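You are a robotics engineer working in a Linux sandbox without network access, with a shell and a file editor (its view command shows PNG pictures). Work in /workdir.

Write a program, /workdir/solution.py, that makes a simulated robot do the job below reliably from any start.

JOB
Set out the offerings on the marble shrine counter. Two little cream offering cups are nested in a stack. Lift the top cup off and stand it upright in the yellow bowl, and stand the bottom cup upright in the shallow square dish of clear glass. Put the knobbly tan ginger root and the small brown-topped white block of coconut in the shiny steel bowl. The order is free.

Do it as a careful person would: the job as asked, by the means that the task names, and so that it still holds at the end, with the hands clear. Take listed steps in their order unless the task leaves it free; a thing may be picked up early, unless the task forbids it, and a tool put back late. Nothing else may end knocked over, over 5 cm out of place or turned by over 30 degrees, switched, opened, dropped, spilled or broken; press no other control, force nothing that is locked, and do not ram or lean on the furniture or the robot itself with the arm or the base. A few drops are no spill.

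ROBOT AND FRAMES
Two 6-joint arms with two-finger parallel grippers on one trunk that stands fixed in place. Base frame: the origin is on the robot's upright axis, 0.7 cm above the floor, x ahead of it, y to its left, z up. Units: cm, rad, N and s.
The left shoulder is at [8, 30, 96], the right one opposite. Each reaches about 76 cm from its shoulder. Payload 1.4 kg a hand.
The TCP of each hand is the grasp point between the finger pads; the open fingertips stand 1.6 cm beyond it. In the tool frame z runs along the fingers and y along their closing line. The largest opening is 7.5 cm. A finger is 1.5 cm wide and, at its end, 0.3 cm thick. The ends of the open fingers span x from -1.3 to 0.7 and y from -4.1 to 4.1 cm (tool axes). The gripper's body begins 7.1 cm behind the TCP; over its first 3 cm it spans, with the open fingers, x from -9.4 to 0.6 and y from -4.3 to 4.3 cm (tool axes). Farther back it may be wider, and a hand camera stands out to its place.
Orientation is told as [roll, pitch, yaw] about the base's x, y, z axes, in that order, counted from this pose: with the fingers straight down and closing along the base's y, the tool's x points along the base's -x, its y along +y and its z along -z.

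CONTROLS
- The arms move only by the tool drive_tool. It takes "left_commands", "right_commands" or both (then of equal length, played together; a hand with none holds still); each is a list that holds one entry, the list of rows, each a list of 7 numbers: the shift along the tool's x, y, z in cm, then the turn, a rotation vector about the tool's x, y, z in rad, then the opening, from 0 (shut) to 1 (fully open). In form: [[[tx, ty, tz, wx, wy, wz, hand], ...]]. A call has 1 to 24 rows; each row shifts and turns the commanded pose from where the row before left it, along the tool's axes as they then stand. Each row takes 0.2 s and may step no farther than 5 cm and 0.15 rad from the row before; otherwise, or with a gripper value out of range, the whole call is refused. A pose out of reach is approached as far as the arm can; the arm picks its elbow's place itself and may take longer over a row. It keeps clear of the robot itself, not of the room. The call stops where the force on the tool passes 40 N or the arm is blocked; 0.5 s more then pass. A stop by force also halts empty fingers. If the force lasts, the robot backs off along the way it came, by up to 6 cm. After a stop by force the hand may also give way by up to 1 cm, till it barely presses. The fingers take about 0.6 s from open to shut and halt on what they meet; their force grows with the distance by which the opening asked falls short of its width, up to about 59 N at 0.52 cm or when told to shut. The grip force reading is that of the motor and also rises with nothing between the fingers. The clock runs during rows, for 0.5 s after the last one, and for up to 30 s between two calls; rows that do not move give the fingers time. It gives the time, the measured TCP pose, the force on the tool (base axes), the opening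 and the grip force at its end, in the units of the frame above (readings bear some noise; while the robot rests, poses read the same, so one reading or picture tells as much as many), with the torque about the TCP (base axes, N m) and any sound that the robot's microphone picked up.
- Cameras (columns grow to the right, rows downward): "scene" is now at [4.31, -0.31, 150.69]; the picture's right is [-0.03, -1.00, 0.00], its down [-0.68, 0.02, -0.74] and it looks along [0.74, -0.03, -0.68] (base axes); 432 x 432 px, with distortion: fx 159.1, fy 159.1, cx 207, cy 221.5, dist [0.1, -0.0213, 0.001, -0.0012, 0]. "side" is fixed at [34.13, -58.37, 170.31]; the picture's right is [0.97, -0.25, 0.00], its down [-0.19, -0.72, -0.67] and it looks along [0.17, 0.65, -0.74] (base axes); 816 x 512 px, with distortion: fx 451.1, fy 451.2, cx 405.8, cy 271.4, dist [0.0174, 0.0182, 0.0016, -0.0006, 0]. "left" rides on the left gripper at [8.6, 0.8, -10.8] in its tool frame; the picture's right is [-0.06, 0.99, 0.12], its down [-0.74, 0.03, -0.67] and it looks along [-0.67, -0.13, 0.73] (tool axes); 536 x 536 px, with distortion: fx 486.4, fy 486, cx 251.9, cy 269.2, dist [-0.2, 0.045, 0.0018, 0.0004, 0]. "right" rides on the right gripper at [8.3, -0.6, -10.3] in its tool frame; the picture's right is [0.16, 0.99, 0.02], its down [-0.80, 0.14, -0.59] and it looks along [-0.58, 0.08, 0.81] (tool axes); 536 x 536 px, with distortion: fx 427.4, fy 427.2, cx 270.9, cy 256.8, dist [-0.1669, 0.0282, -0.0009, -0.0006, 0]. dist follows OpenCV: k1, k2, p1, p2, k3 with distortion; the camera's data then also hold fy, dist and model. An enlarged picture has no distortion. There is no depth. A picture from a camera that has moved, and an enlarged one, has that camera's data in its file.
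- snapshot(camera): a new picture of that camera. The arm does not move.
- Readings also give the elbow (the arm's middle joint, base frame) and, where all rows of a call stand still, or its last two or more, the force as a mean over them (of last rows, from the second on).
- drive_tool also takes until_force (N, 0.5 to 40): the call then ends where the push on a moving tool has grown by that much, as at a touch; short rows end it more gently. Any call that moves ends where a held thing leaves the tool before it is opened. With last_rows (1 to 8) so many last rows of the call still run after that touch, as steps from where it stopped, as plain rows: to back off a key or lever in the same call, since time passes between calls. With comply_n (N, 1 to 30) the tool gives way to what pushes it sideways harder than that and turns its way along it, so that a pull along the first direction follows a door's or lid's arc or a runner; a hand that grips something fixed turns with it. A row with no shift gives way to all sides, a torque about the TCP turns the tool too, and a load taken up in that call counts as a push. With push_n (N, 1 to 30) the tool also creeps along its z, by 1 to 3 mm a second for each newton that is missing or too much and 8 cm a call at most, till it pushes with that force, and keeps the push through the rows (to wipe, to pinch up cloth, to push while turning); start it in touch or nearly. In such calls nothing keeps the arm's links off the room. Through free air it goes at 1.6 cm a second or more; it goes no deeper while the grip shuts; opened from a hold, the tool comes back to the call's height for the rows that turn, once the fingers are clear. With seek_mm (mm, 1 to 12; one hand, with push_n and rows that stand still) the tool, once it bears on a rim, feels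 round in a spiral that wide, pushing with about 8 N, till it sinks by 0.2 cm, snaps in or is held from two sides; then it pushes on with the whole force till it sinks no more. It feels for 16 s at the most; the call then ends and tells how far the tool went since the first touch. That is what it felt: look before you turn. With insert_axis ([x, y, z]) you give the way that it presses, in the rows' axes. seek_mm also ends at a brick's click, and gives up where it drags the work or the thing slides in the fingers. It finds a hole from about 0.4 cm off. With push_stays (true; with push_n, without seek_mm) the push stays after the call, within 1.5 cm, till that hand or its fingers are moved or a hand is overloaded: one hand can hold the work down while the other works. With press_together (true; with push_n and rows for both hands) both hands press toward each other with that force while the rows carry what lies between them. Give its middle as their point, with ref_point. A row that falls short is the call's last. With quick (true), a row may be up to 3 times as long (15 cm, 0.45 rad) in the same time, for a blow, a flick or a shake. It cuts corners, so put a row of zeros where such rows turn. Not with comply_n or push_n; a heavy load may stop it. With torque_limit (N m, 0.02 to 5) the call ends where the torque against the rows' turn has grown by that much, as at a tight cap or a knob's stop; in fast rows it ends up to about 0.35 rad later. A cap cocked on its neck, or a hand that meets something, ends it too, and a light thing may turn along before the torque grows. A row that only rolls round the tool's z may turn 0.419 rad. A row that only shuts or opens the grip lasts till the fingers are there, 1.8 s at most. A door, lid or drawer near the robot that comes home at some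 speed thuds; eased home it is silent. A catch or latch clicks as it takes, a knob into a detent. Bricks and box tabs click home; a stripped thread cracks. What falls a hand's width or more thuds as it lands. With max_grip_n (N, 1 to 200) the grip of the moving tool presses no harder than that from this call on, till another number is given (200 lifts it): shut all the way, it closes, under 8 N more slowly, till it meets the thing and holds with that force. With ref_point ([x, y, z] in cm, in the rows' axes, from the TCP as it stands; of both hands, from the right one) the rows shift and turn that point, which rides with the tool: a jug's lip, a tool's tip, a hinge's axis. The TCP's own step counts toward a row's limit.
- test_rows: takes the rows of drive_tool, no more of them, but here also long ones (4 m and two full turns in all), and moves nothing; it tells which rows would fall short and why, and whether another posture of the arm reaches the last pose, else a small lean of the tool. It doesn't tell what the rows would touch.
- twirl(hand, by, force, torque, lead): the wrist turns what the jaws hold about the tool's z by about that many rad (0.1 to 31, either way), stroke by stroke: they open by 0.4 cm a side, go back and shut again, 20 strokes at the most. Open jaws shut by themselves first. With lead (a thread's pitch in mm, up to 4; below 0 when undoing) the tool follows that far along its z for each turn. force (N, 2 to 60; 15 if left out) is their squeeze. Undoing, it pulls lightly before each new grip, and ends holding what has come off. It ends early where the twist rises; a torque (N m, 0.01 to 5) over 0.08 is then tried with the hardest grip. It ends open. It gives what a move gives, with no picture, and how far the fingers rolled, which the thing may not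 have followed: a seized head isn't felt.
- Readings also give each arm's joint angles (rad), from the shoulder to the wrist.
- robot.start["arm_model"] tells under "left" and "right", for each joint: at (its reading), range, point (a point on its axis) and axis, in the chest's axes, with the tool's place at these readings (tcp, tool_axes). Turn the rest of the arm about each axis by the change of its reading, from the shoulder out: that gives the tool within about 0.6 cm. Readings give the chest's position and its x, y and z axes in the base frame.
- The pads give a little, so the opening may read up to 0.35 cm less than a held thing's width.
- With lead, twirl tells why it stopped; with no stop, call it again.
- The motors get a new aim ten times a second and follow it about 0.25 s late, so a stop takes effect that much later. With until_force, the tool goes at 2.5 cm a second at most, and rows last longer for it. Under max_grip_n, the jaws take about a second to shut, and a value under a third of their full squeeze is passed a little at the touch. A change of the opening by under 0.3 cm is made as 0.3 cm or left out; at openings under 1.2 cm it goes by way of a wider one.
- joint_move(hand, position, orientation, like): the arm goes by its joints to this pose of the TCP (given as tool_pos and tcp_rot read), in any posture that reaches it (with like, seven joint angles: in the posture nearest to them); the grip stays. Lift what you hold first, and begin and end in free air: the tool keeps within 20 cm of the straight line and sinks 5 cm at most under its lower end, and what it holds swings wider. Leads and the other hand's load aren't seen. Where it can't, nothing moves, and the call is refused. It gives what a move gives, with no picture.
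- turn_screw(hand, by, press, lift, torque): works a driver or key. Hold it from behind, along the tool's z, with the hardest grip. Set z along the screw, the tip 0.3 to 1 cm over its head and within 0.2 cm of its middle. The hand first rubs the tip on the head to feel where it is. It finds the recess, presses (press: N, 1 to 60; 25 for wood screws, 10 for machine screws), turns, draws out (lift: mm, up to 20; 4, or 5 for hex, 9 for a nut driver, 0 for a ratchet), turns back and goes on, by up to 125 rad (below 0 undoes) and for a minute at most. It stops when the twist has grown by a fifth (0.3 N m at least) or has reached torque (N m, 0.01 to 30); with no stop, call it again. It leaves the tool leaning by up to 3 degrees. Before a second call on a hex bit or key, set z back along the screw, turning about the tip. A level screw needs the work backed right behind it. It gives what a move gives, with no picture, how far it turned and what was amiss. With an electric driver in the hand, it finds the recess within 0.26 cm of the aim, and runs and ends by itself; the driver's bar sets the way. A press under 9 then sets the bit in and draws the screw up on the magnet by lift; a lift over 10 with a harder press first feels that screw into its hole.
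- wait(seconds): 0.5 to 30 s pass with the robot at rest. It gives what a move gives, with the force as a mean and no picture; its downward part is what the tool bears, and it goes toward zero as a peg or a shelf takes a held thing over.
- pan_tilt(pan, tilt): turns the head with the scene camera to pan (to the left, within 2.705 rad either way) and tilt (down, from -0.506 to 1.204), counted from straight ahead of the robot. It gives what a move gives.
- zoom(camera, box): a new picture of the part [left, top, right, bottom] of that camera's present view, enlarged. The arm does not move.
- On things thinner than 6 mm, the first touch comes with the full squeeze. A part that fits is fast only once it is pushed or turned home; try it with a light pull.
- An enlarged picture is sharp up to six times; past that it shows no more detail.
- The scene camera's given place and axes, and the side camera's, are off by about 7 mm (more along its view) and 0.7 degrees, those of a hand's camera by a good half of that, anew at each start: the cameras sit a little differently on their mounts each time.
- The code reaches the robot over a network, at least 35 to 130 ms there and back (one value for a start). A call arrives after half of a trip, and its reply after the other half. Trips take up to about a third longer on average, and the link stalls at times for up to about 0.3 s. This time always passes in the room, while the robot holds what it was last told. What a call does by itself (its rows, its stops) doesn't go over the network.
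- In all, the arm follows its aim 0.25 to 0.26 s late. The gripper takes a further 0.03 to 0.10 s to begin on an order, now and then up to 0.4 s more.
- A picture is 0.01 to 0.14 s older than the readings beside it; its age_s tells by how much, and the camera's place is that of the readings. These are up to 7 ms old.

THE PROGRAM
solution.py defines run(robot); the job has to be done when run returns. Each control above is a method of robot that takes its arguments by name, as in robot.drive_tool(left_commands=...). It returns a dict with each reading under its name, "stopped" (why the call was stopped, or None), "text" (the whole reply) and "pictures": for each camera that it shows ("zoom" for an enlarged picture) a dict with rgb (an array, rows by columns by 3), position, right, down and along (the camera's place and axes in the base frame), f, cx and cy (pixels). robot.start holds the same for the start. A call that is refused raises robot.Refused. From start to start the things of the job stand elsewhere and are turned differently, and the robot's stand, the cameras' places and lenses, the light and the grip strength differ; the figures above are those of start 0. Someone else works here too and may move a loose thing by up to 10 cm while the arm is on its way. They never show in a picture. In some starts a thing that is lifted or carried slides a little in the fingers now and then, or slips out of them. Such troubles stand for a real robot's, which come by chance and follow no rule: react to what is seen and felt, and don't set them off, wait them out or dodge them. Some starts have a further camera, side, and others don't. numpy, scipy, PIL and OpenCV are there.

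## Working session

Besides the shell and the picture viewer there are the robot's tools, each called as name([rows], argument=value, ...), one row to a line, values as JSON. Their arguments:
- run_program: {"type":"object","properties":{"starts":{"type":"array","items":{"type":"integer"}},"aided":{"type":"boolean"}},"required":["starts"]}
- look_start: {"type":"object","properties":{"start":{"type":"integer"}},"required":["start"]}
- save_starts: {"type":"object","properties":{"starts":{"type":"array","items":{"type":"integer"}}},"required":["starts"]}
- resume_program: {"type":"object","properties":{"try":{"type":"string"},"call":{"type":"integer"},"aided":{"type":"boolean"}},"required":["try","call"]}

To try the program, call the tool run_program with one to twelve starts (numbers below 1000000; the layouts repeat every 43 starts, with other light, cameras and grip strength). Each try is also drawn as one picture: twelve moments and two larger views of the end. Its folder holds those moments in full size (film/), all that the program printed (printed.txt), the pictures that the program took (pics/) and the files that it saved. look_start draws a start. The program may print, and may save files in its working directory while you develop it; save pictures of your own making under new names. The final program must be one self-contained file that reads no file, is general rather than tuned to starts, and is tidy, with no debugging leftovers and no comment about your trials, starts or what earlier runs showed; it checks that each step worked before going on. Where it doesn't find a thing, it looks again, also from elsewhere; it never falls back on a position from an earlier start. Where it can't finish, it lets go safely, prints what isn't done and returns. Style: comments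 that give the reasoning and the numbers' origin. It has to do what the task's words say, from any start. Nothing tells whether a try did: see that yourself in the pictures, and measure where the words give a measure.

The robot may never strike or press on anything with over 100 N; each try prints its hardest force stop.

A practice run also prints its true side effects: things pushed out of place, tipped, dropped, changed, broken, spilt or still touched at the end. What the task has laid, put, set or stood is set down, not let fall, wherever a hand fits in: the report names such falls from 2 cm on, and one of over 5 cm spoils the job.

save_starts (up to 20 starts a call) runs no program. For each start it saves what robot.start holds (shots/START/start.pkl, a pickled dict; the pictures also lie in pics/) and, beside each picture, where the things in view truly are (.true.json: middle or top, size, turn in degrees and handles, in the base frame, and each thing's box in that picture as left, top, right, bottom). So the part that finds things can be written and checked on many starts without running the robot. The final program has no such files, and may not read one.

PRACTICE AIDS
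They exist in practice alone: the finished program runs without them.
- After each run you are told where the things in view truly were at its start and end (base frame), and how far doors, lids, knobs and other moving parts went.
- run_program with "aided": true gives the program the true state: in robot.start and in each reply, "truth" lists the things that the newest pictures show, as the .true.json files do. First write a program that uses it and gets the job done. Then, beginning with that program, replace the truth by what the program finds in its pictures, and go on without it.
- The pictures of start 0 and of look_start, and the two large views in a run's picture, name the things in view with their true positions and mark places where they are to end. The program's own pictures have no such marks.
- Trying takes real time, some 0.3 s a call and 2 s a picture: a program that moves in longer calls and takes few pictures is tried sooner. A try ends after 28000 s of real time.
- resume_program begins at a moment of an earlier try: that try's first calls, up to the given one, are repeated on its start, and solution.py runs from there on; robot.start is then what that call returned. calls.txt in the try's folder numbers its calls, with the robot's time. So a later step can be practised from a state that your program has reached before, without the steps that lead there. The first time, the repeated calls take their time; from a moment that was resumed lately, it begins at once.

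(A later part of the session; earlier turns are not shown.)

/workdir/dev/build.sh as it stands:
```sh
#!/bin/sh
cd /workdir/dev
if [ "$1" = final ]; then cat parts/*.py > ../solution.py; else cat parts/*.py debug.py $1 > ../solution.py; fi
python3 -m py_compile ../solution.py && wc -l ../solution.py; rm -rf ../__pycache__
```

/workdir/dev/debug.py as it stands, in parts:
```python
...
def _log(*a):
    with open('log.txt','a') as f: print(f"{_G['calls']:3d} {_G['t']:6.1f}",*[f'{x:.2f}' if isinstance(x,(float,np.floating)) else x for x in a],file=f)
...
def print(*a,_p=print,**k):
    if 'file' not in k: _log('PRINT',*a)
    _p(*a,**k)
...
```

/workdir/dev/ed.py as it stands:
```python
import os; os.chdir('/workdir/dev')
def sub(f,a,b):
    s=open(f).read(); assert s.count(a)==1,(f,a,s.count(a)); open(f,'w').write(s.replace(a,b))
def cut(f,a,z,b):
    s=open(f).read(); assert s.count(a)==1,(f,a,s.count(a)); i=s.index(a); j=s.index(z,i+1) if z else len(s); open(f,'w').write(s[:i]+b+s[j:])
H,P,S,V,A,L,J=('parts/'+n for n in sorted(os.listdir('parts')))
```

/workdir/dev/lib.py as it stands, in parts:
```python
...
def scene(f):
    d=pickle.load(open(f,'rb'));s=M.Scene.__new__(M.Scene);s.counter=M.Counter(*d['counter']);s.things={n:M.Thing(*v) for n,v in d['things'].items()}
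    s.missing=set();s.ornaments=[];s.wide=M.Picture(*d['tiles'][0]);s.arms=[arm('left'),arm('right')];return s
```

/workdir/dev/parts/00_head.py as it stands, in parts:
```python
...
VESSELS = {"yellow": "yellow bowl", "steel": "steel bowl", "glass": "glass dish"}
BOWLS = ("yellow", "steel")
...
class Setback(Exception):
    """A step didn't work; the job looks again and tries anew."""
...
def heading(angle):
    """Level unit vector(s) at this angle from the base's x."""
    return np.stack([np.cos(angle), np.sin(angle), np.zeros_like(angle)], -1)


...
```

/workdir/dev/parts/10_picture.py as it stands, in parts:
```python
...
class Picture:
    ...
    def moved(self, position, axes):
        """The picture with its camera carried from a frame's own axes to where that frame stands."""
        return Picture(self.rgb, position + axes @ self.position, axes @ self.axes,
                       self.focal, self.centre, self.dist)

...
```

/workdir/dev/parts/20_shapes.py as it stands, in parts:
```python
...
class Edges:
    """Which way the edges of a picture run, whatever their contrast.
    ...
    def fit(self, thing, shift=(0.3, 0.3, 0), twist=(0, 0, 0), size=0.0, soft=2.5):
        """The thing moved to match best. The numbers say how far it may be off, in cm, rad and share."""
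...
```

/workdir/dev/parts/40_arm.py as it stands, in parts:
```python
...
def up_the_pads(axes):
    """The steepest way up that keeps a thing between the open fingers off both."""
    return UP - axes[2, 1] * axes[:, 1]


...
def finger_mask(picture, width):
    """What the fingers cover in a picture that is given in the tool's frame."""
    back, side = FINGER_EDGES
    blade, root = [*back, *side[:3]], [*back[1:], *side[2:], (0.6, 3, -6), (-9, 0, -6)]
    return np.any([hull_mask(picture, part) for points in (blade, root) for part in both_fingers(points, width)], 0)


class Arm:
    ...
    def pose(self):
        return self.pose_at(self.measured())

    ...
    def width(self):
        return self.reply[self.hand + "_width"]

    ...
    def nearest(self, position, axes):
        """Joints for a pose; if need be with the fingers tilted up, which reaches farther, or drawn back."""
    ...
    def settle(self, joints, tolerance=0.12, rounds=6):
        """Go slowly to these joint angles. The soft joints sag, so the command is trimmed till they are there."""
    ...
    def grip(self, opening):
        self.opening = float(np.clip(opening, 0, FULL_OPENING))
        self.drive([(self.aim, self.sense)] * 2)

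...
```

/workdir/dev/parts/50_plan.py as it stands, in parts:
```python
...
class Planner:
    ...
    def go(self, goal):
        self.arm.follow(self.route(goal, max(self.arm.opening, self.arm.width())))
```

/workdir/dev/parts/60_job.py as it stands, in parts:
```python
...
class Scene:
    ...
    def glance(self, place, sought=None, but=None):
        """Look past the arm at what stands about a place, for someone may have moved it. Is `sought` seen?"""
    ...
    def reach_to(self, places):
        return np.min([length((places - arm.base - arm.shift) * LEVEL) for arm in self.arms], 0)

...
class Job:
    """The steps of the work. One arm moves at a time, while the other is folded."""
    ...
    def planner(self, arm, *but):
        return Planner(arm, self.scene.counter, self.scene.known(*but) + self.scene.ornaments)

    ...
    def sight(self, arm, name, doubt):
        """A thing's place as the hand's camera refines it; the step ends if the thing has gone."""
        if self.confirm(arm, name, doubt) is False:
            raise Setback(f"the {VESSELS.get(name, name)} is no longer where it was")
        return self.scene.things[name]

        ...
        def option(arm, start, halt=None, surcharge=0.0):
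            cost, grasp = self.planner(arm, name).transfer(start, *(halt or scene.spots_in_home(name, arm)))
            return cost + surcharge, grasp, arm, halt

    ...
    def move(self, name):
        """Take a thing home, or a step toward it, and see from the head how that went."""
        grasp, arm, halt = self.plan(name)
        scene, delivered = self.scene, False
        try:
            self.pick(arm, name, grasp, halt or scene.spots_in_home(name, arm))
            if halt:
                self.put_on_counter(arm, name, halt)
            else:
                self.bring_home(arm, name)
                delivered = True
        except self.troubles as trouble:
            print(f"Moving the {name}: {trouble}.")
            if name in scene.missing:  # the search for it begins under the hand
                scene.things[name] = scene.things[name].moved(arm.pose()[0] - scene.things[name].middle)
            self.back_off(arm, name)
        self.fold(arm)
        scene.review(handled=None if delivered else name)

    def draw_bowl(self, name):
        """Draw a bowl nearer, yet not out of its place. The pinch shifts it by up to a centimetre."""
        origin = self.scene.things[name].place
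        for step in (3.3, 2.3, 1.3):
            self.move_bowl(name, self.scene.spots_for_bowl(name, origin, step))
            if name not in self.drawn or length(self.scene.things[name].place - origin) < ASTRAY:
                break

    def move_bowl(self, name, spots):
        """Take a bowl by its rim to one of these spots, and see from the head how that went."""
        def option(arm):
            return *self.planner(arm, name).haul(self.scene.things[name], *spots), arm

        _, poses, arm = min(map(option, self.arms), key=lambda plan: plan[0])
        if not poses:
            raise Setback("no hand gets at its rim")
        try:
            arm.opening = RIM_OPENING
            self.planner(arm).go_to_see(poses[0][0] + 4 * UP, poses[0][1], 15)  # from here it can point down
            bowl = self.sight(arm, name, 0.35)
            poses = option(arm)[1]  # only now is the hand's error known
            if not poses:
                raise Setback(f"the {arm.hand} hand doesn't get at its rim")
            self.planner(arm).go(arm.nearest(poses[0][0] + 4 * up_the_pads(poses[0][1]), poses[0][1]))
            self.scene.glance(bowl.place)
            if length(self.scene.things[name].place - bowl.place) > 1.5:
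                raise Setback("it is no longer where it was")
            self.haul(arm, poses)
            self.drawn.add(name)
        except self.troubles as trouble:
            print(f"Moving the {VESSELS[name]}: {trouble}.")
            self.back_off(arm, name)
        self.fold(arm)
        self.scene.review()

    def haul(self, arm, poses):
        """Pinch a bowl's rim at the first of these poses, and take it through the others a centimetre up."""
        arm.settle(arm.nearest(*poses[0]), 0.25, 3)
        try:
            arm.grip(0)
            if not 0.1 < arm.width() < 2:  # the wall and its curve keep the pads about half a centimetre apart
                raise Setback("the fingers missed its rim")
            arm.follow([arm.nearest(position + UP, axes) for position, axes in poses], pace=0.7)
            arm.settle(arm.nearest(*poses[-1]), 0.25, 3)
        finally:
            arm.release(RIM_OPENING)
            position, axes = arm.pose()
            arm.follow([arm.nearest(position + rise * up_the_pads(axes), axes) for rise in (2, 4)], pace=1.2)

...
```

run_program(starts=[42,85,128,171,214,257,63,66], aided=true)

```text
start 42: the program ran to its end; ended at 125 s after 99 calls; force stops 0; side effects: yellow dish was pushed out of place; picture: runs/078_start42/film.png
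truly, at the start (base frame, cm): offering cup middle [57.0, 7.0, 98.0], turned -176.0 degrees; yellow dish middle [75.4, 1.0, 98.1], turned -87.0 degrees; offering cup middle [57.0, 7.0, 96.9], turned -176.0 degrees; glass ashtray middle [58.1, -22.0, 96.3], turned -134.0 degrees; fresh ginger root middle [61.1, 41.8, 96.2], turned 95.0 degrees; weighing bowl middle [59.7, 25.9, 97.8], turned 121.0 degrees; dried coconut piece middle [52.3, 40.4, 95.9], turned -170.0 degrees; pagoda ornament middle [72.9, -14.8, 110.1], turned -129.0 degrees; pagoda ornament middle [78.0, -45.3, 113.9], turned 174.0 degrees; pagoda ornament middle [71.5, 41.9, 107.2], turned 173.0 degrees; incense bowl middle [57.2, 64.6, 99.6], turned -178.0 degrees
truly, at the end (base frame, cm): offering cup middle [71.7, 8.0, 97.3], turned -170.0 degrees; yellow dish middle [71.1, 8.2, 98.1], turned -76.0 degrees; offering cup middle [57.0, 7.1, 96.9], turned -176.0 degrees; glass ashtray middle [58.1, -22.0, 96.3], turned -134.0 degrees; fresh ginger root middle [61.1, 41.8, 96.2], turned 95.0 degrees; weighing bowl middle [59.7, 25.9, 97.8], turned 121.0 degrees; dried coconut piece middle [52.3, 40.4, 95.9], turned -170.0 degrees
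Moving the yellow bowl: the fingers missed its rim.

start 85: the program ran to its end; ended at 131 s after 100 calls; force stops 0; side effects: offering cup was let fall 3 cm into its place; picture: runs/078_start85/film.png
truly, at the start (base frame, cm): offering cup middle [57.0, 7.0, 98.0], turned -176.0 degrees; yellow dish middle [75.4, 1.0, 98.1], turned -87.0 degrees; offering cup middle [57.0, 7.0, 96.9], turned -176.0 degrees; glass ashtray middle [58.1, -22.0, 96.3], turned -134.0 degrees; fresh ginger root middle [61.1, 41.8, 96.2], turned 95.0 degrees; weighing bowl middle [59.7, 25.9, 97.8], turned 121.0 degrees; dried coconut piece middle [52.3, 40.4, 95.9], turned -170.0 degrees; pagoda ornament middle [72.9, -14.8, 110.1], turned -129.0 degrees; pagoda ornament middle [78.0, -45.3, 113.9], turned 174.0 degrees; pagoda ornament middle [71.5, 41.9, 107.2], turned 173.0 degrees
truly, at the end (base frame, cm): offering cup middle [71.7, 1.9, 97.3], turned 174.0 degrees; yellow dish middle [72.0, 1.9, 98.1], turned -94.0 degrees; offering cup middle [57.0, 7.2, 96.9], turned -175.0 degrees; glass ashtray middle [58.1, -22.0, 96.3], turned -134.0 degrees; fresh ginger root middle [61.1, 41.8, 96.2], turned 95.0 degrees; weighing bowl middle [59.7, 25.9, 97.8], turned 121.0 degrees; dried coconut piece middle [52.3, 40.4, 95.9], turned -170.0 degrees

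start 128: the program ran to its end; ended at 126 s after 99 calls; force stops 0; side effects: none; picture: runs/078_start128/film.png
truly, at the start (base frame, cm): offering cup middle [57.0, 7.0, 98.0], turned -176.0 degrees; yellow dish middle [75.4, 1.0, 98.1], turned -87.0 degrees; offering cup middle [57.0, 7.0, 96.9], turned -176.0 degrees; glass ashtray middle [58.1, -22.0, 96.3], turned -134.0 degrees; fresh ginger root middle [61.1, 41.8, 96.2], turned 95.0 degrees; weighing bowl middle [59.7, 25.9, 97.8], turned 121.0 degrees; dried coconut piece middle [52.3, 40.4, 95.9], turned -170.0 degrees; pagoda ornament middle [72.9, -14.8, 110.1], turned -129.0 degrees; pagoda ornament middle [78.0, -45.3, 113.9], turned 174.0 degrees; pagoda ornament middle [71.5, 41.9, 107.2], turned 173.0 degrees; incense bowl middle [57.2, 64.6, 99.6], turned -178.0 degrees
truly, at the end (base frame, cm): offering cup middle [72.6, 2.8, 97.3], turned 162.0 degrees; yellow dish middle [72.4, 2.4, 98.1], turned -92.0 degrees; offering cup middle [56.8, 7.1, 96.9], turned -175.0 degrees; glass ashtray middle [58.1, -22.0, 96.3], turned -134.0 degrees; fresh ginger root middle [61.1, 41.8, 96.2], turned 95.0 degrees; weighing bowl middle [59.7, 25.9, 97.8], turned 121.0 degrees; dried coconut piece middle [52.3, 40.4, 95.9], turned -170.0 degrees

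start 171: the program ran to its end; ended at 126 s after 100 calls; force stops 0; side effects: none; picture: runs/078_start171/film.png
truly, at the start (base frame, cm): offering cup middle [57.0, 7.0, 98.0], turned -176.0 degrees; yellow dish middle [75.4, 1.0, 98.1], turned -87.0 degrees; offering cup middle [57.0, 7.0, 96.9], turned -176.0 degrees; glass ashtray middle [58.1, -22.0, 96.3], turned -134.0 degrees; fresh ginger root middle [61.1, 41.8, 96.2], turned 95.0 degrees; weighing bowl middle [59.7, 25.9, 97.8], turned 121.0 degrees; dried coconut piece middle [52.3, 40.4, 95.9], turned -170.0 degrees; pagoda ornament middle [72.9, -14.8, 110.1], turned -129.0 degrees; pagoda ornament middle [78.0, -45.3, 113.9], turned 174.0 degrees; pagoda ornament middle [71.5, 41.9, 107.2], turned 173.0 degrees; incense bowl middle [57.2, 64.6, 99.6], turned -178.0 degrees
truly, at the end (base frame, cm): offering cup middle [70.8, 0.3, 97.3], turned 171.0 degrees; yellow dish middle [72.2, 1.0, 98.1], turned -92.0 degrees; offering cup middle [56.9, 7.2, 96.9], turned -176.0 degrees; glass ashtray middle [58.1, -22.0, 96.3], turned -134.0 degrees; fresh ginger root middle [61.1, 41.8, 96.2], turned 95.0 degrees; weighing bowl middle [59.7, 25.9, 97.8], turned 121.0 degrees; dried coconut piece middle [52.3, 40.4, 95.9], turned -170.0 degrees

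start 214: the program ran to its end; ended at 131 s after 108 calls; force stops 0; side effects: none; picture: runs/078_start214/film.png
truly, at the start (base frame, cm): offering cup middle [57.0, 7.0, 98.0], turned -176.0 degrees; yellow dish middle [75.4, 1.0, 98.1], turned -87.0 degrees; offering cup middle [57.0, 7.0, 96.9], turned -176.0 degrees; glass ashtray middle [58.1, -22.0, 96.3], turned -134.0 degrees; fresh ginger root middle [61.1, 41.8, 96.2], turned 95.0 degrees; weighing bowl middle [59.7, 25.9, 97.8], turned 121.0 degrees; dried coconut piece middle [52.3, 40.4, 95.9], turned -170.0 degrees; pagoda ornament middle [72.9, -14.8, 110.1], turned -129.0 degrees; pagoda ornament middle [78.0, -45.3, 113.9], turned 174.0 degrees; pagoda ornament middle [71.5, 41.9, 107.2], turned 173.0 degrees
truly, at the end (base frame, cm): offering cup middle [72.4, 2.2, 97.3], turned 172.0 degrees; yellow dish middle [72.1, 1.8, 98.1], turned -95.0 degrees; offering cup middle [56.9, 7.2, 96.9], turned -175.0 degrees; glass ashtray middle [58.1, -22.0, 96.3], turned -134.0 degrees; fresh ginger root middle [61.1, 41.8, 96.2], turned 95.0 degrees; weighing bowl middle [59.7, 25.9, 97.8], turned 121.0 degrees; dried coconut piece middle [52.3, 40.4, 95.9], turned -170.0 degrees

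start 257: the program ran to its end; ended at 140 s after 108 calls; force stops 0; side effects: none; picture: runs/078_start257/film.png
truly, at the start (base frame, cm): offering cup middle [57.0, 7.0, 98.0], turned -176.0 degrees; yellow dish middle [75.4, 1.0, 98.1], turned -87.0 degrees; offering cup middle [57.0, 7.0, 96.9], turned -176.0 degrees; glass ashtray middle [58.1, -22.0, 96.3], turned -134.0 degrees; fresh ginger root middle [61.1, 41.8, 96.2], turned 95.0 degrees; weighing bowl middle [59.7, 25.9, 97.8], turned 121.0 degrees; dried coconut piece middle [52.3, 40.4, 95.9], turned -170.0 degrees; pagoda ornament middle [72.9, -14.8, 110.1], turned -129.0 degrees; pagoda ornament middle [78.0, -45.3, 113.9], turned 174.0 degrees; pagoda ornament middle [71.5, 41.9, 107.2], turned 173.0 degrees; incense bowl middle [57.2, 64.6, 99.6], turned -178.0 degrees
truly, at the end (base frame, cm): offering cup middle [71.2, 2.2, 97.3], turned 174.0 degrees; yellow dish middle [71.4, 1.9, 98.1], turned -90.0 degrees; offering cup middle [56.9, 7.1, 96.9], turned -175.0 degrees; glass ashtray middle [58.1, -22.0, 96.3], turned -134.0 degrees; fresh ginger root middle [61.1, 41.8, 96.2], turned 95.0 degrees; weighing bowl middle [59.7, 25.9, 97.8], turned 121.0 degrees; dried coconut piece middle [52.3, 40.4, 95.9], turned -170.0 degrees

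start 63: the program ran to its end; ended at 354 s after 255 calls; force stops 0; side effects: none; picture: runs/078_start63/film.png
truly, at the start (base frame, cm): offering cup middle [60.1, 2.0, 98.9], turned -174.0 degrees; yellow dish middle [73.0, -3.4, 99.0], turned 106.0 degrees; offering cup middle [60.1, 2.0, 97.7], turned -174.0 degrees; glass ashtray middle [60.2, -28.7, 97.2], turned 72.0 degrees; fresh ginger root middle [62.4, 37.5, 97.0], turned 153.0 degrees; weighing bowl middle [56.9, 16.4, 98.7], turned -112.0 degrees; dried coconut piece middle [53.7, 38.6, 96.7], turned 8.0 degrees; incense bowl middle [58.0, 59.2, 100.4], turned 148.0 degrees; pagoda ornament middle [79.3, -15.5, 110.9], turned -179.0 degrees
truly, at the end (base frame, cm): offering cup middle [70.1, -4.0, 98.1], turned -58.0 degrees; yellow dish middle [70.5, -4.0, 99.0], turned 99.0 degrees; offering cup middle [60.3, 3.8, 97.7], turned -180.0 degrees; glass ashtray middle [60.2, -28.7, 97.2], turned 72.0 degrees; fresh ginger root middle [62.4, 37.5, 97.0], turned 153.0 degrees; weighing bowl middle [56.9, 16.4, 98.7], turned -112.0 degrees; dried coconut piece middle [53.7, 38.6, 96.7], turned 8.0 degrees
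Moving the top cup: the right arm was stopped.
Moving the top cup: the load slipped out of the right hand.
Moving the top cup: the load slipped out of the right hand.

start 66: the program ran to its end; ended at 143 s after 109 calls; force stops 0; side effects: none; picture: runs/078_start66/film.png
truly, at the start (base frame, cm): offering cup middle [60.3, -0.5, 98.7], turned -177.0 degrees; yellow dish middle [73.5, -3.8, 98.8], turned 17.0 degrees; offering cup middle [60.3, -0.5, 97.5], turned -177.0 degrees; glass ashtray middle [64.1, -26.9, 97.0], turned 60.0 degrees; fresh ginger root middle [61.5, 37.1, 96.8], turned -91.0 degrees; weighing bowl middle [71.3, 12.4, 98.5], turned -103.0 degrees; dried coconut piece middle [63.6, 24.8, 96.5], turned -162.0 degrees; incense bowl middle [62.3, 55.8, 100.3], turned -162.0 degrees; pagoda ornament middle [77.5, 40.8, 107.2], turned 145.0 degrees; pagoda ornament middle [79.4, -19.2, 111.7], turned 176.0 degrees
truly, at the end (base frame, cm): offering cup middle [70.8, -5.5, 97.9], turned 176.0 degrees; yellow dish middle [70.3, -5.7, 98.8], turned 20.0 degrees; offering cup middle [60.3, -0.4, 97.5], turned -177.0 degrees; glass ashtray middle [64.1, -26.9, 97.0], turned 60.0 degrees; fresh ginger root middle [61.5, 37.1, 96.8], turned -91.0 degrees; weighing bowl middle [71.3, 12.4, 98.5], turned -103.0 degrees; dried coconut piece middle [63.6, 24.8, 96.5], turned -162.0 degrees
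```

```bash
cd /workdir/runs; head -32 078_start42/log.txt | cut -c1-170; echo; grep -v "truth \|transfer\|glance\| part " 078_start63/log.txt | cut -c1-170; for s in 85 128 171 214 257 66; do echo == $s; grep "HAUL\|landing\|grip" 078_start$s/log.txt | cut -c1-150; done
```

```text
  9   10.5 survey z 95.4 49-86 |yel 74.6,3.2 1.67 |ste 58.8,28.0 1.45 |gla 58.0,-20.1 1.43 |gin 60.4,44.1 1.53 |coc 51.4,42.4 1.27 |top 56.4,9.0 1.48 13.9s
  9   10.5   truth |cup0 57.0,7.0 y-176 t0 |yell 75.4,1.0 y-87 t0 |cup1 57.0,7.0 y-176 t0 |glas 58.1,-22.0 y-134 t0 |ging 61.1,41.8 y95 t0 |stee 59.7,25.9 y121 t0 |coco 5
 11   33.6   look l reg [-1.57  2.42  1.02] [-1.45  2.8  -0.11]
 11   33.6   confirm yellow 0.75 [0.04 0.37 0.11]
 12   37.4 TRUTH moved yellow [75.4, 1.0, 98.1] [68.2, 1.2, 98.1]
 13   37.4   glance |yel 74.7,3.6 0.75 |ste 58.8,28.0 1.45 |gla 58.0,-20.1 1.43 |gin 60.4,44.1 1.53 |coc 51.4,42.4 1.27 |top 56.4,9.0 1.48 0.4s
 13   37.4 HAUL left yellow step [-3.05  1.02 -0.02] rolls [35, 29, 29] ([68.2, 1.2, 98.1], -87, 0) reach 75.92
 14   39.2 TRUTH moved yellow [68.2, 1.2, 98.1] [69.3, 1.9, 98.1]
 15   40.0 TRUTH moved yellow [69.3, 1.9, 98.1] [69.4, 3.2, 99.7]
 17   41.5   settle [ 0.01  0.2  -0.41] trim [ 6 18  2 17  8 -2] F [-11.6, 3.8, -2.1]
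 18   44.3 TRUTH moved yellow [69.2, 3.6, 99.7] [70.2, 5.9, 99.3]
 20   44.3    haul 0.00 0.00 [ 70.34   0.9  100.83] ([70.2, 5.9, 99.3], -74, 26) [(57.0, 7.0, 98.0, 0)]
 20   44.3   grip 0.00 -> 0.00 31.70
 23   45.4    haul 0.00 0.00 [ 70.34   0.9  100.83] ([70.2, 5.9, 99.3], -74, 26) [(57.0, 7.0, 98.0, 0)]
 26   46.5    haul 0.12 0.00 [ 70.34   0.9  100.83] ([70.2, 5.9, 99.3], -74, 26) [(57.0, 7.0, 98.0, 0)]
 29   47.6    haul 0.45 0.41 [ 70.34   0.9  100.83] ([70.2, 5.9, 99.3], -74, 26) [(57.0, 7.0, 98.0, 0)]
 32   48.9    haul 0.95 1.00 [ 70.34   0.9  100.83] ([70.2, 6.0, 99.3], -74, 25) [(57.0, 7.0, 98.0, 0)]
 35   52.6 TRUTH moved yellow [70.3, 6.1, 99.2] [71.1, 8.2, 98.1]
 40   58.6 PRINT Moving the yellow bowl: the fingers missed its rim.
 49   66.9 survey |yel 70.3,10.4 1.68 |ste 58.8,28.0 1.46 |gla 58.0,-20.1 1.43 |gin 60.4,44.1 1.56 |coc 51.3,42.4 1.30 |top 56.4,9.0 1.53 1.5s
 49   66.9   truth |cup0 57.0,7.0 y-176 t0 |yell 71.1,8.2 y-76 t0 |cup1 57.0,7.0 y-176 t0 |glas 58.1,-22.0 y-134 t0 |ging 61.1,41.8 y95 t0 |stee 59.7,25.9 y121 t0 |coco 5
 49   66.9 transfer left stack reach 53 6.07 grasp 0.18 yaw -23 tilt 64 4.70 0.3s
 49   66.9 transfer right stack reach 62 none 0.1s
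 51   73.1   look l reg [-2.49  1.31  0.69] [-2.91  1.99 -0.18]
 51   73.1   confirm top cup 0.70 [-0.07  0.04 -0.  ]
 52   73.1   glance |yel 70.3,10.4 1.68 |ste 58.8,28.0 1.46 |gla 58.0,-20.1 1.43 |gin 60.4,44.1 1.56 |coc 51.3,42.4 1.30 |top 56.3,9.0 0.70 0.3s
 52   73.1 transfer left stack reach 52 7.56 grasp 0.21 yaw -23 tilt 66 4.70 0.3s
 54   76.3   look l NOREG [-2.49  1.31  0.69] [-2.91  1.99 -0.18]
 54   76.3   confirm top cup 0.51 [ 0.12 -0.06  0.16]
 56   78.8   settle [-0.01  0.    0.03] trim [  2   8   7 -17   0   5] F [-1.4, -0.5, 3.0]
 57   78.8   look l NOREG [-2.49  1.31  0.54] [-2.91  1.99 -0.18]
 57   78.8   confirm top cup 0.64 [ 0.05 -0.01 -0.06]

  9   10.4 survey z 95.6 52-88 |yel 73.3,-3.5 1.61 |ste 57.2,16.2 1.38 |gla 61.1,-28.8 1.20 |gin 62.7,37.5 1.45 |coc 54.0,38.3 1.28 |top 60.5,1.9 1.45 22.4s
 11   42.7   look r reg [ 0.67 -0.02 -0.51] [ 1.88 -0.15  2.24]
 11   42.7   confirm yellow 0.78 [ 0.22 -0.07 -0.12]
 13   45.8 HAUL right yellow step [-3.51 -0.32 -0.02] rolls [29, 23, 23] ([73.0, -3.4, 99.0], 106, 0) reach 71.90
 15   48.3   settle [-0.02 -0.03  0.14] trim [  1   5   6 -11  -2   2] F [0.2, -0.6, 2.0]
 16   51.5 TRUTH moved yellow [73.0, -3.4, 99.0] [73.1, -3.6, 99.4]
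 18   51.5    haul 0.00 0.55 [ 72.18  -8.86 100.96] ([73.1, -3.6, 99.4], 104, 7) [(60.1, 2.0, 98.9, 0)]
 18   51.5   grip 0.00 -> 0.55 30.20
 19   54.4 TRUTH moved yellow [73.1, -3.6, 99.4] [69.6, -4.1, 99.0]
 21   54.4    haul 0.00 0.55 [ 68.81  -9.15 101.34] ([69.6, -4.1, 99.0], 104, 1) [(60.1, 2.0, 98.9, 0)]
 22   55.4 TRUTH moved yellow [69.6, -4.1, 99.0] [70.0, -4.0, 99.1]
 24   55.4    haul 0.00 0.55 [ 69.09  -9.04 101.19] ([70.0, -4.0, 99.1], 104, 2) [(60.1, 2.0, 98.9, 0)]
 25   56.2 TRUTH moved yellow [70.0, -4.0, 99.1] [69.6, -4.1, 99.0]
 27   56.2    haul 0.00 0.55 [ 68.71  -9.12 101.22] ([69.6, -4.1, 99.0], 104, 1) [(60.1, 2.0, 98.9, 0)]
 27   56.2   settle [ 0.07  0.03 -0.18] trim [  4  -8  11   7 -10  -2] F [5.9, 1.9, 0.0]
 30   57.7    haul 0.35 0.55 [ 68.75  -9.16 101.18] ([69.6, -4.1, 99.0], 104, 1) [(60.1, 2.0, 98.9, 0)]
 33   58.8    haul 0.67 0.71 [ 68.75  -9.16 101.19] ([69.6, -4.1, 99.0], 104, 1) [(60.1, 2.0, 98.9, 0)]
 36   59.8    haul 1.00 1.01 [ 68.75  -9.16 101.19] ([69.7, -4.0, 99.0], 104, 0) [(60.1, 2.0, 98.9, 0)]
 51   73.8 survey |yel 69.9,-4.1 1.54 |ste 57.2,16.2 1.37 |gla 61.0,-28.8 1.20 |gin 62.8,37.5 1.54 |coc 54.0,38.3 1.30 |top 60.5,1.9 1.48 1.4s
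 53   80.1   look r reg [ 0.7  -0.16 -0.46] [ 1.9  -0.25  2.28]
 53   80.1   confirm top cup 0.62 [ 0.01 -0.01 -0.02]
 56   83.3   look r reg [ 0.75 -0.29 -0.68] [ 1.87 -0.39  2.25]
 56   83.3   confirm top cup 0.67 [ 0.07  0.07 -0.04]
 63   89.5   settle [-0.02 -0.08  0.14] trim [ 0 -5 -2  0  2 -3] F [-9.3, -5.4, -2.2]
 64   89.5   look r reg [ 0.8  -0.31 -0.55] [ 2.   -0.49  2.34]
 64   89.5   confirm top cup 0.76 [ 0.02  0.   -0.02]
 67   92.0   settle [-0.02 -0.03  0.03] trim [ 0  2  5 -9  2  1] F [1.8, 0.2, 1.7]
 68   92.0   look r reg [ 0.87 -0.4  -0.46] [ 2.13 -0.23  2.22]
 68   92.0   confirm top cup 0.76 [-0.02  0.   -0.02]
 69   94.2   grip 0.00 -> 4.63 27.80
 70   94.2   DEPTH 0.89 lift 0.05 score 0.68 True
 73   96.5   settle [ 0.03 -0.01 -0.07] trim [  0  -2  -7 -15   3   0] F [4.3, 1.4, 0.2]
 75   99.6   settle [ 0.03 -0.01 -0.08] trim [  0  -2  -7 -15   3   0] F [3.7, 3.0, 0.2]
 78  103.7   settle [ 0.16  0.   -0.  ] trim [  0  -2  -7 -15   3   0] F [-3.5, -1.2, -4.7]
 81  107.8   settle [0.15 0.09 0.02] trim [  0  -2  -7 -15   3   0] F [-1.9, -2.1, -4.0]
 85  112.5   look r NOREG [ 0.87 -0.4  -0.44] [ 2.13 -0.23  2.22] held [1.59 0.04 1.59] lean 1 0.91
 85  112.5   landing 5.87 yaw 22 tilt 64 fall 0.80 total 0.80 0.0s
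 86  114.2 STOPPED stopped in row 5 (right hand): the held thing left the tool; the commanded pose is now the measured one
 86  114.2 PRINT Moving the top cup: the right arm was stopped.
 86  114.2   landing 1.24 yaw 18 tilt 64 fall 0.00 total -0.00 0.0s
 95  122.4 survey |yel 69.9,-4.1 1.44 |ste 57.2,16.2 1.37 |gla 61.0,-28.8 1.21 |gin 62.8,37.5 1.53 |coc 54.0,38.3 1.30 |top 60.9,-1.6 1.39 |bot 60.3,3.2 1.27 10.1s
 97  140.0   look r reg [ 0.7  -0.19 -0.4 ] [ 1.88 -0.5   2.3 ]
 97  140.0   confirm top cup 0.65 [-0.08 -0.08  0.04]
100  143.0   look r reg [ 0.85 -0.43 -0.66] [ 1.69 -0.61  2.54]
100  143.0   confirm top cup 0.68 [ 0.16  0.17 -0.03]
101  144.6 TRUTH moved yellow [70.0, -4.0, 99.0] [70.4, -4.0, 99.0]
106  148.4   settle [-0.03 -0.02  0.05] trim [  1 -11   7  -5   3   2] F [6.0, 2.6, 1.1]
107  148.4   look r reg [ 0.92 -0.45 -0.57] [ 1.94 -0.31  2.45]
107  148.4   confirm top cup 0.81 [-0.01  0.05  0.  ]
108  150.4   grip 0.00 -> 4.61 29.70
110  152.0   look r reg [ 0.9  -0.52 -0.52] [ 1.97 -0.36  2.59] held [1.51 0.   1.74] lean 0 0.78
110  152.0   landing 6.23 yaw 22 tilt 63 fall 0.60 total 0.67 0.0s
111  154.2 STOPPED stopped in row 5 (right hand): the held thing left the tool; the commanded pose is now the measured one
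111  154.2 PRINT Moving the top cup: the load slipped out of the right hand.
119  159.9 survey |yel 70.7,-4.1 1.49 |ste 57.2,16.2 1.36 |gla 61.0,-28.9 1.20 |gin 62.8,37.5 1.54 |coc 54.0,38.3 1.29 |top 61.8,-8.0 1.39 L75/-41 |bot 60.6,3.7 1.29 9.6s
122  176.1   look r reg [ 0.61 -0.1  -0.57] [1.53 0.18 1.96]
122  176.1   confirm top cup 0.56 [-0.04  0.02  0.02]
125  179.1   look r reg [ 0.79 -0.13 -0.48] [ 1.94 -0.1   2.37]
125  179.1   confirm top cup 0.72 [-0.09  0.03  0.07]
130  183.8   settle [-0.02  0.11 -0.11] trim [  0  -9  17 -10   5  -2] F [7.4, 4.2, 2.9]
131  183.8   look r reg [ 0.84 -0.21 -0.55] [ 2.01 -0.12  2.41]
131  183.8   confirm top cup 0.57 [-0.05 -0.    0.04]
132  185.7   grip 0.00 -> 4.52 29.30
134  187.3   look r reg [ 0.84 -0.23 -0.62] [ 1.99 -0.14  2.31] held [ 1.2   0.01 -0.14] lean 74 0.66
134  187.3   landing 18.79 yaw -0 tilt 97 fall 0.00 total 0.32 0.0s
136  191.9   look r NOREG [ 0.84 -0.23 -0.62] [ 1.99 -0.14  2.31] held [ 1.2   0.01 -0.14] lean 19 0.66
136  191.9   landing 18.79 yaw -0 tilt 97 fall 0.00 total 0.32 0.0s
139  194.6   settle [ 0.04 -0.   -0.03] trim [ -1   0  -5 -19   7   0] F [-3.6, -0.4, 0.2]
148  200.6   touch [ 0.14  0.1  -0.21] [(60.2, -16.1, 98.0, 17), (60.3, 3.8, 97.7, 0)]
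160  211.1 survey |yel 70.7,-4.1 1.55 |ste 57.2,16.2 1.37 |gla 61.0,-28.9 1.21 |gin 62.8,37.5 1.54 |coc 54.0,38.3 1.30 |top 60.1,-16.2 1.28 |bot 60.6,3.7 1.32 10.0s
162  230.2   look r reg [ 0.7  -0.03 -0.36] [ 1.76 -0.28  2.38]
162  230.2   confirm top cup 0.54 [-0.06 -0.03  0.01]
165  235.1   look r reg [ 0.75  0.09 -0.39] [ 2.13 -0.78  2.52]
165  235.1   confirm top cup 0.66 [-0.06 -0.03  0.02]
170  239.7   settle [-0.01 -0.02 -0.08] trim [ 1  3 -6 -1  0  0] F [-5.2, -1.2, -2.0]
171  239.7   look r NOREG [ 0.75  0.09 -0.41] [ 2.13 -0.78  2.52]
171  239.7   confirm top cup 0.71 [ 0.09  0.14 -0.09]
172  241.6   grip 0.00 -> 4.68 26.70
174  243.1   look r reg [ 0.79 -0.02 -0.42] [ 2.17 -0.49  2.46] held [ 1.62 -0.01  1.7 ] lean 1 0.68
174  243.1   landing 6.22 yaw 22 tilt 64 fall 0.80 total 0.80 0.0s
175  245.8 STOPPED stopped in row 5 (right hand): the held thing left the tool; the commanded pose is now the measured one
175  245.8 PRINT Moving the top cup: the load slipped out of the right hand.
183  251.5 survey |yel 70.7,-4.1 1.56 |ste 57.2,16.2 1.35 |gla 61.0,-28.9 1.20 |gin 62.8,37.5 1.54 |coc 54.0,38.3 1.30 |top 65.3,-14.8 1.38 L75/-31 |bot 60.6,3.7 1.31 9.9
185  267.4   look r reg [ 0.69  0.01 -0.5 ] [1.72 0.04 2.22]
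185  267.4   confirm top cup 0.63 [-0.13  0.06  0.06]
188  270.3   look r reg [ 0.74 -0.03 -0.52] [ 1.95 -0.22  2.34]
188  270.3   confirm top cup 0.72 [ 0.03 -0.02  0.04]
193  274.9   settle [ 0.02  0.04 -0.05] trim [  2 -17  40 -34   0   0] F [-4.1, -1.7, -2.3]
194  274.9   look r reg [ 0.78 -0.18 -0.55] [ 1.86 -0.08  2.28]
194  274.9   confirm top cup 0.54 [-0.03  0.03  0.05]
195  277.0   grip 0.00 -> 4.48 25.40
197  278.5   look r reg [ 0.83 -0.21 -0.59] [ 2.03 -0.25  2.43] held [ 1.39  0.   -0.23] lean 72 0.72
197  278.5   landing 23.66 yaw 5 tilt 102 fall 0.00 total 0.33 0.0s
199  283.5   look r NOREG [ 0.83 -0.21 -0.59] [ 2.03 -0.25  2.43] held [ 1.39  0.   -0.23] lean 18 0.72
199  283.5   landing 23.70 yaw 5 tilt 102 fall 0.00 total 0.33 0.0s
202  286.2   settle [-0.07  0.01 -0.08] trim [  1   8  -6 -19   2  -5] F [-0.4, -0.4, 0.0]
209  290.7   touch [ 0.03  0.05 -0.11] [(60.0, -14.1, 98.0, 16), (60.3, 3.8, 97.7, 0)]
221  300.9 survey |yel 70.7,-4.1 1.56 |ste 57.2,16.2 1.37 |gla 61.0,-28.9 1.20 |gin 62.8,37.5 1.54 |coc 54.0,38.3 1.30 |top 59.8,-14.1 1.25 |bot 60.6,3.7 1.31 9.4s
223  319.5   look r reg [ 0.69 -0.11 -0.41] [ 1.69 -0.32  2.39]
223  319.5   confirm top cup 0.64 [-0.04 -0.04  0.01]
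226  324.3   look r reg [ 0.73 -0.06 -0.5 ] [ 1.89 -0.23  2.35]
226  324.3   confirm top cup 0.58 [-0.06 -0.01  0.02]
228  326.6   settle [ 0.02  0.01 -0.02] trim [ 0  8  6 -9  0 -2] F [-0.1, 0.6, 2.0]
229  326.6   look r NOREG [ 0.73 -0.06 -0.52] [ 1.89 -0.23  2.35]
229  326.6   confirm top cup 0.70 [ 0.02  0.06 -0.11]
230  328.7   grip 0.00 -> 4.61 28.00
232  330.2   look r reg [ 0.77 -0.03 -0.48] [ 1.99 -0.33  2.41] held [1.56 0.04 1.65] lean 1 0.77
232  330.2   landing 7.09 yaw 22 tilt 64 fall 1.00 total 0.99 0.0s
234  332.5   look r reg [ 0.74 -0.26 -0.55] [ 1.82 -0.52  2.38] held [1.51 0.01 1.65] lean 15 0.85
234  332.5   confirm yellow 0.75 [ 0.18 -0.02 -0.11]
236  335.0   look r NOREG [ 0.74 -0.26 -0.44] [ 1.82 -0.52  2.38] held [1.38 0.05 1.71] lean 6 0.84
236  335.0   confirm yellow 0.78 [0.02 0.09 0.29]
236  335.0   landing 8.60 yaw 22 tilt 64 fall 1.40 total 1.39 0.0s
239  338.4   settle [ 0.03 -0.04 -0.31] trim [ 0  0 -7 -4  0  0] F [4.3, 0.8, 0.6]
242  340.9   settle [-0.02 -0.01 -0.2 ] trim [ -1 -18  12 -23   1  -2] F [-5.3, -2.4, -3.4]
255  353.2 survey |yel 70.8,-4.1 1.53 |ste 57.2,16.2 1.37 |gla 61.0,-28.9 1.21 |gin 62.7,37.5 1.53 |coc 54.0,38.3 1.30 |top 69.8,-4.1 1.41H |bot 60.6,3.7 1.32 3.1s
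255  353.2 end cpu 110.32 rss 493
== 85
 13   42.0 HAUL left yellow step [-3.08  1.4  -0.07] rolls [47, 35, 29] ([75.4, 1.0, 98.1], -87, 0) reach 75.98
 18   47.8   grip 0.00 -> 0.20 32.30
 64   91.2   grip 0.00 -> 4.57 27.30
 78  107.4   landing 19.59 yaw -38 tilt 73 fall 2.60 total 2.79 0.0s
 82  112.5   landing 19.33 yaw -39 tilt 73 fall 2.60 total 2.79 0.0s
== 128
 13   40.0 HAUL left yellow step [-2.95  1.2  -0.05] rolls [41, 29, 29] ([75.4, 1.0, 98.1], -87, 0) reach 76.13
 17   44.8   grip 0.00 -> 0.28 32.80
 59   83.9   grip 0.00 -> 4.58 26.70
 77  102.1   landing 16.88 yaw -37 tilt 73 fall 2.00 total 2.12 0.0s
 81  107.1   landing 16.89 yaw -37 tilt 73 fall 2.00 total 2.12 0.0s
== 171
 13   41.8 HAUL left yellow step [-2.98  1.4  -0.02] rolls [41, 35, 35] ([75.4, 1.0, 98.1], -87, 0) reach 75.68
 18   47.6   grip 0.00 -> 0.19 32.30
 62   86.0   grip 0.00 -> 4.52 26.40
 78  102.8   landing 13.76 yaw 25 tilt 71 fall 2.00 total 2.06 0.0s
 82  108.4   landing 15.46 yaw 25 tilt 71 fall 2.00 total 2.06 0.0s
== 214
 13   38.8 HAUL left yellow step [-3.13  1.47 -0.02] rolls [41, 35, 35] ([75.4, 1.0, 98.1], -87, 0) reach 75.88
 17   43.8   grip 0.00 -> 0.19 33.40
 71   89.9   grip 0.00 -> 4.56 26.40
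 86  106.8   landing 17.07 yaw -38 tilt 72 fall 2.00 total 2.13 0.0s
 90  111.9   landing 18.92 yaw -39 tilt 75 fall 2.60 total 2.79 0.0s
== 257
 13   45.1 HAUL left yellow step [-3.22  1.5  -0.02] rolls [35, 29, 29] ([75.4, 1.0, 98.1], -87, 0) reach 75.57
 19   51.8   grip 0.00 -> 0.22 32.20
 66   94.7   grip 0.00 -> 4.61 26.70
 87  116.5   landing 11.96 yaw -38 tilt 73 fall 1.80 total 1.87 0.0s
 91  121.7   landing 12.36 yaw -38 tilt 73 fall 1.80 total 1.87 0.0s
== 66
 13   42.9 HAUL right yellow step [-2.83 -1.73 -0.02] rolls [29, 23, 23] ([73.5, -3.8, 98.8], 17, 0) reach 73.10
 18   48.5   grip 0.00 -> 0.61 31.00
 61   90.4   grip 0.00 -> 4.64 27.00
 70   99.0   grip 0.00 -> 4.63 30.00
 87  117.9   landing 7.11 yaw 22 tilt 64 fall 1.00 total 1.00 0.0s
 91  122.6   landing 8.01 yaw 21 tilt 67 fall 1.20 total 1.27 0.0s
```

```bash
cd /workdir/dev; sed -n '/^def climb/,/^$/p' parts/*.py; sed -n '/^class Edges/,$p' parts/20_shapes.py; sed -n '/def locate/,/^class \|^def /p' parts/30_survey.py; sed -n '/def pick/,/def holds_top/p' parts/60_job.py
```

```text
def climb(score, start, spread, rounds=8, count=120):
    """Maximise score(vectors) near `start` by drawing samples about the best so far."""
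    random = np.random.default_rng(0)
    best, middle, spread = np.array(start, float), np.array(start, float), np.array(spread, float)
    for _ in range(rounds):
        tries = np.vstack([best, middle, middle + spread * random.standard_normal((count, len(best)))])
        scores = score(tries)
        order = np.argsort(-scores)[:8]
        best = tries[order[0]]
        middle = (best + tries[order[:4]].mean(0)) / 2
        spread = 0.35 * spread + 0.5 * np.sqrt(((tries[order] - middle) ** 2).mean(0))
    return best, float(scores[order[0]])

class Edges:
    """Which way the edges of a picture run, whatever their contrast.

    The field is the colour structure tensor over the edge energy near by, so that the faint rim
    of a cream cup on marble counts about as much as a strong edge, and veins average out to 0.
    """

    def __init__(self, picture, hidden, least=0.4):
        self.picture, self.hidden = picture, hidden
        self.least = least  # hidden stretches are excused, but this share of an outline always counts
        self.fields = {}

    def field(self, soft, hue_only=False):
        """The two tensor terms and whether a pixel is seen, blurred by `soft` pixels."""
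        key = soft, hue_only
        if key not in self.fields:
            self.fields[key] = blur(self.field(0, hue_only), soft) if soft else self.tensor(hue_only)
        return self.fields[key]

    def tensor(self, hue_only):
        sigma = 1.8 if hue_only else 1.0
        image = blur(np.log(self.picture.rgb + 20), sigma)  # the 20 keeps the grain of dark parts down
        if hue_only:
            image -= image.mean(-1, keepdims=True)
        gx, gy = (cv2.Sobel(image, -1, *order, scale=1 / 8) for order in ((1, 0), (0, 1)))
        energy = (gx * gx + gy * gy).sum(-1)
        grain = 2 * np.percentile(energy[self.picture.valid], 30) + 1e-9
        norm = energy / 2 + blur(energy, 3 * sigma) + grain
        field = np.dstack([(gx * gx - gy * gy).sum(-1), 2 * (gx * gy).sum(-1), norm]) / norm[..., None]
        return field * ~grow(self.hidden, 4)[..., None]

    def shows(self, thing, others=()):
        """Whether enough of the thing's place is in view, past these others, to tell that it is gone."""
        area = thing.mask(self.picture)
        return (area & ~self.hidden & ~covered(self.picture, others)).sum() > 0.7 * area.sum()

    def support(self, points, tangents, visible, soft=0.8, hue_only=False):
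        """Mean agreement (about 0 by chance, about 1 at best) of 3-D curves with the edges."""
        uv = self.picture.project(points)
        u, v = np.moveaxis(unit(self.picture.project(points + 0.01 * tangents) - uv), -1, 0)
        a, b, seen = np.moveaxis(sample(self.field(soft, hue_only), uv), -1, 0)
        agreement = ((a * (v * v - u * u) - 2 * b * u * v) * visible).sum(-1)
        return agreement / (np.maximum((seen * visible).sum(-1), self.least * visible.sum(-1)) + 1e-6)

    def fit(self, thing, shift=(0.3, 0.3, 0), twist=(0, 0, 0), size=0.0, soft=2.5):
        """The thing moved to match best. The numbers say how far it may be off, in cm, rad and share."""
        spread = np.array([*shift, *twist, size], float)
        # The ginger's dark rings would pass for its outline, but they have its hue.
        hue_only = thing.kind == "ginger"

        def changed(changes):
            turns = turn(changes[:, 3:6])
            places = thing.middle + changes[:, :3] + turns @ (thing.place - thing.middle)
            return places, turns @ thing.axes, thing.scale + changes[:, 6:]

        def scores(changes, softness):
            places, axes, scales = changed(changes)
            eyes = np.einsum("ni,nij->nj", self.picture.position - places, axes) / scales
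            points, tangents, visible = thing.shape.outline(eyes)
            frames = axes.transpose(0, 2, 1) * scales[..., None]
            stray = ((changes / np.maximum(spread, 1e-6)) ** 2).sum(1)  # weighted to break ties only
            return self.support(points @ frames + places[:, None], tangents @ frames, visible,
                                softness, hue_only) - 0.004 * stray

        # Blurred edges draw the outline in from afar; sharp ones then place it.
        count = 30 * np.count_nonzero(spread)
        change, _ = climb(lambda changes: scores(changes, soft), np.zeros(7), spread, count=count)
        change, score = climb(lambda changes: scores(changes, 1.0), change, 0.2 * spread, 6, count)
        places, axes, scales = changed(change[None])
        return Thing(thing.kind, places[0], axes[0], scales[0, 0], score)


    def locate(self, picture, hidden, position, axes, doubt):
        """The true pose of the tool that carries this picture, or None if too few veins agree.

        `doubt` is 1 where the given pose may be off by 2 cm and 5 degrees, and less in proportion.
        """
        picture, hidden = picture.halved(), grow(hidden, 6)[::2, ::2]
        for window in (int(56 * doubt), 6, 3):  # how many pixels off the veins may be, less in each round
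            points, pixels = self.matches(picture.moved(position, axes), hidden, window)
            if len(points) < 25:
                return None
            spread = np.array([1.5, 1.5, 1.2, 0.06, 0.06, 0.06]) * (window + 4) / 56

            def misses(change):
                step = change * spread
                return picture.moved(position + step[:3], turn(step[3:]) @ axes).project(points) - pixels

            change, agreeing = consensus(misses, 3.0 if window > 10 else 1.2)
            position, axes = position + (change * spread)[:3], turn((change * spread)[3:]) @ axes
        return (position, axes) if agreeing >= max(25, len(points) / 2) else None


def consensus(misses, tolerance):
    def pick(self, arm, name, grasp, spots):
        """Take a thing up, with a grasp that suits the spots where it is to go."""
        scene = self.scene
        arm.opening = FULL_OPENING
        self.planner(arm).go_to_see(grasp.position + 7 * UP, grasp.axes, 7)
        offset = grasp.position - scene.things[name].place
        thing = self.sight(arm, name, 0.35)
        scene.glance(grasp.position, but=name)
        grasp = self.planner(arm, name).transfer(thing, *spots)[1] or grasp._replace(position=thing.place + offset)
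        arm.opening = grasp.opening
        self.planner(arm).go(arm.nearest(grasp.position + 3.2 * up_the_pads(grasp.axes), grasp.axes))
        thing = self.pinch(arm, name, grasp, grasp.position - thing.place)
        position, axes = arm.pose()
        scene.things[name] = lifted(thing)
        scene.missing.add(name)
        if thing.kind == "stack":
            scene.things["bottom cup"] = Thing("cup", thing.place, thing.axes, thing.scale)
            self.part_cups(arm)
        arm.follow([arm.nearest(position + rise * UP, axes) for rise in (2, 4.2)], pace=1.0)  # over a cup's rim
        arm.look(scene.chart)

    def pinch(self, arm, name, grasp, offset):
        """Come down to `offset` from the thing's place, by sight, and shut the fingers. Gives the thing."""
        thing = self.sight(arm, name, 0.25)
        for _ in range(5):
            if arm.held:
                arm.release()
            for _ in range(4):
                arm.settle(arm.nearest(thing.place + offset, grasp.axes))
                # From down here the camera sees the flat foods edge-on, which tells little but their height.
                thing = self.sight(arm, name, 0.05 if name in FOODS else 0.15)
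                if length(thing.place + offset - arm.pose()[0]) < (0.25 if thing.kind == "stack" else 0.35):
                    break
            if not arm.take(lifted(thing), grasp.width):
                raise Setback(f"the fingers missed the {name}")
            if thing.kind != "stack" or self.holds_top_cup(arm, thing):
                break
        return thing

    def holds_top_cup(self, arm, stack):
```

```bash
cd /workdir/dev; cat > /tmp/e.py <<'EOF'
from ed import *
cut(J,"            bowl = self.sight(arm, name, 0.35)\n            poses","        except self.troubles as trouble:\n            print(f\"Moving the {VESSELS[name]}",'''            self.scene.glance(self.sight(arm, name, 0.35).place, but=name)
            poses = option(arm)[1]  # only now is the hand's error known
            if not poses:
                raise Setback(f"the {arm.hand} hand doesn't get at its rim")
            self.straddle(arm, name, *poses[0])
            self.haul(arm, poses)
            self.drawn.add(name)
''')
cut(J,"    def haul(self, arm, poses)","        try:\n            arm.grip(0)",'''    def straddle(self, arm, name, position, axes):
        """Bring the open fingers down over a bowl's rim, once it is seen from just above."""
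        bowl = self.scene.things[name]
        self.planner(arm).go(arm.nearest(position + 4 * up_the_pads(axes), axes))
        # A hand that lies so flat sees no marble to go by and only a fifth of the bowl, so it goes by that.
        picture = arm.photo()
        seen = Edges(picture.moved(*arm.pose()), finger_mask(picture, arm.width()), 0.2).fit(bowl, [0.5] * 3, soft=15)
        if seen.score < 0.5:
            raise Setback("it is no longer where it was")
        arm.shift = arm.shift + bowl.place - seen.place
        arm.settle(arm.nearest(position, axes), 0.25, 3)

    def haul(self, arm, poses):
        """Pinch a bowl's rim at the first of these poses, and take it through the others a centimetre up."""
''')
open('debug.py','a').write('''_st=Job.straddle
def _str(s,arm,name,position,axes):
    ph=arm.photo
    def photo():
        picture=ph();bowl=s.scene.things[name]
        e=Edges(picture.moved(*arm.pose()), finger_mask(picture, arm.width()), 0.2)
        f=e.fit(bowl,[0.5]*3,soft=15)
        _log('STRADDLE',f.score,f.place-bowl.place,'false',[round(e.fit(bowl.moved(6*heading(a)),[0.5]*3,soft=15).score,2) for a in np.arange(6)*1.05])
        return picture
    arm.photo=photo
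    try: _st(s,arm,name,position,axes)
    finally: del arm.photo
Job.straddle=_str
''')
EOF
PYTHONPATH=. python3 /tmp/e.py
cat > x16.py <<'EOF'
def _run(robot):
    job=Job(robot);r=[job.scene.reach_to(job.scene.things[n].place) for n in BOWLS];n=BOWLS[int(np.argmax(r))]
    job.draw_bowl(n)
EOF
sh build.sh x16.py
```

```text
2003 ../solution.py
```

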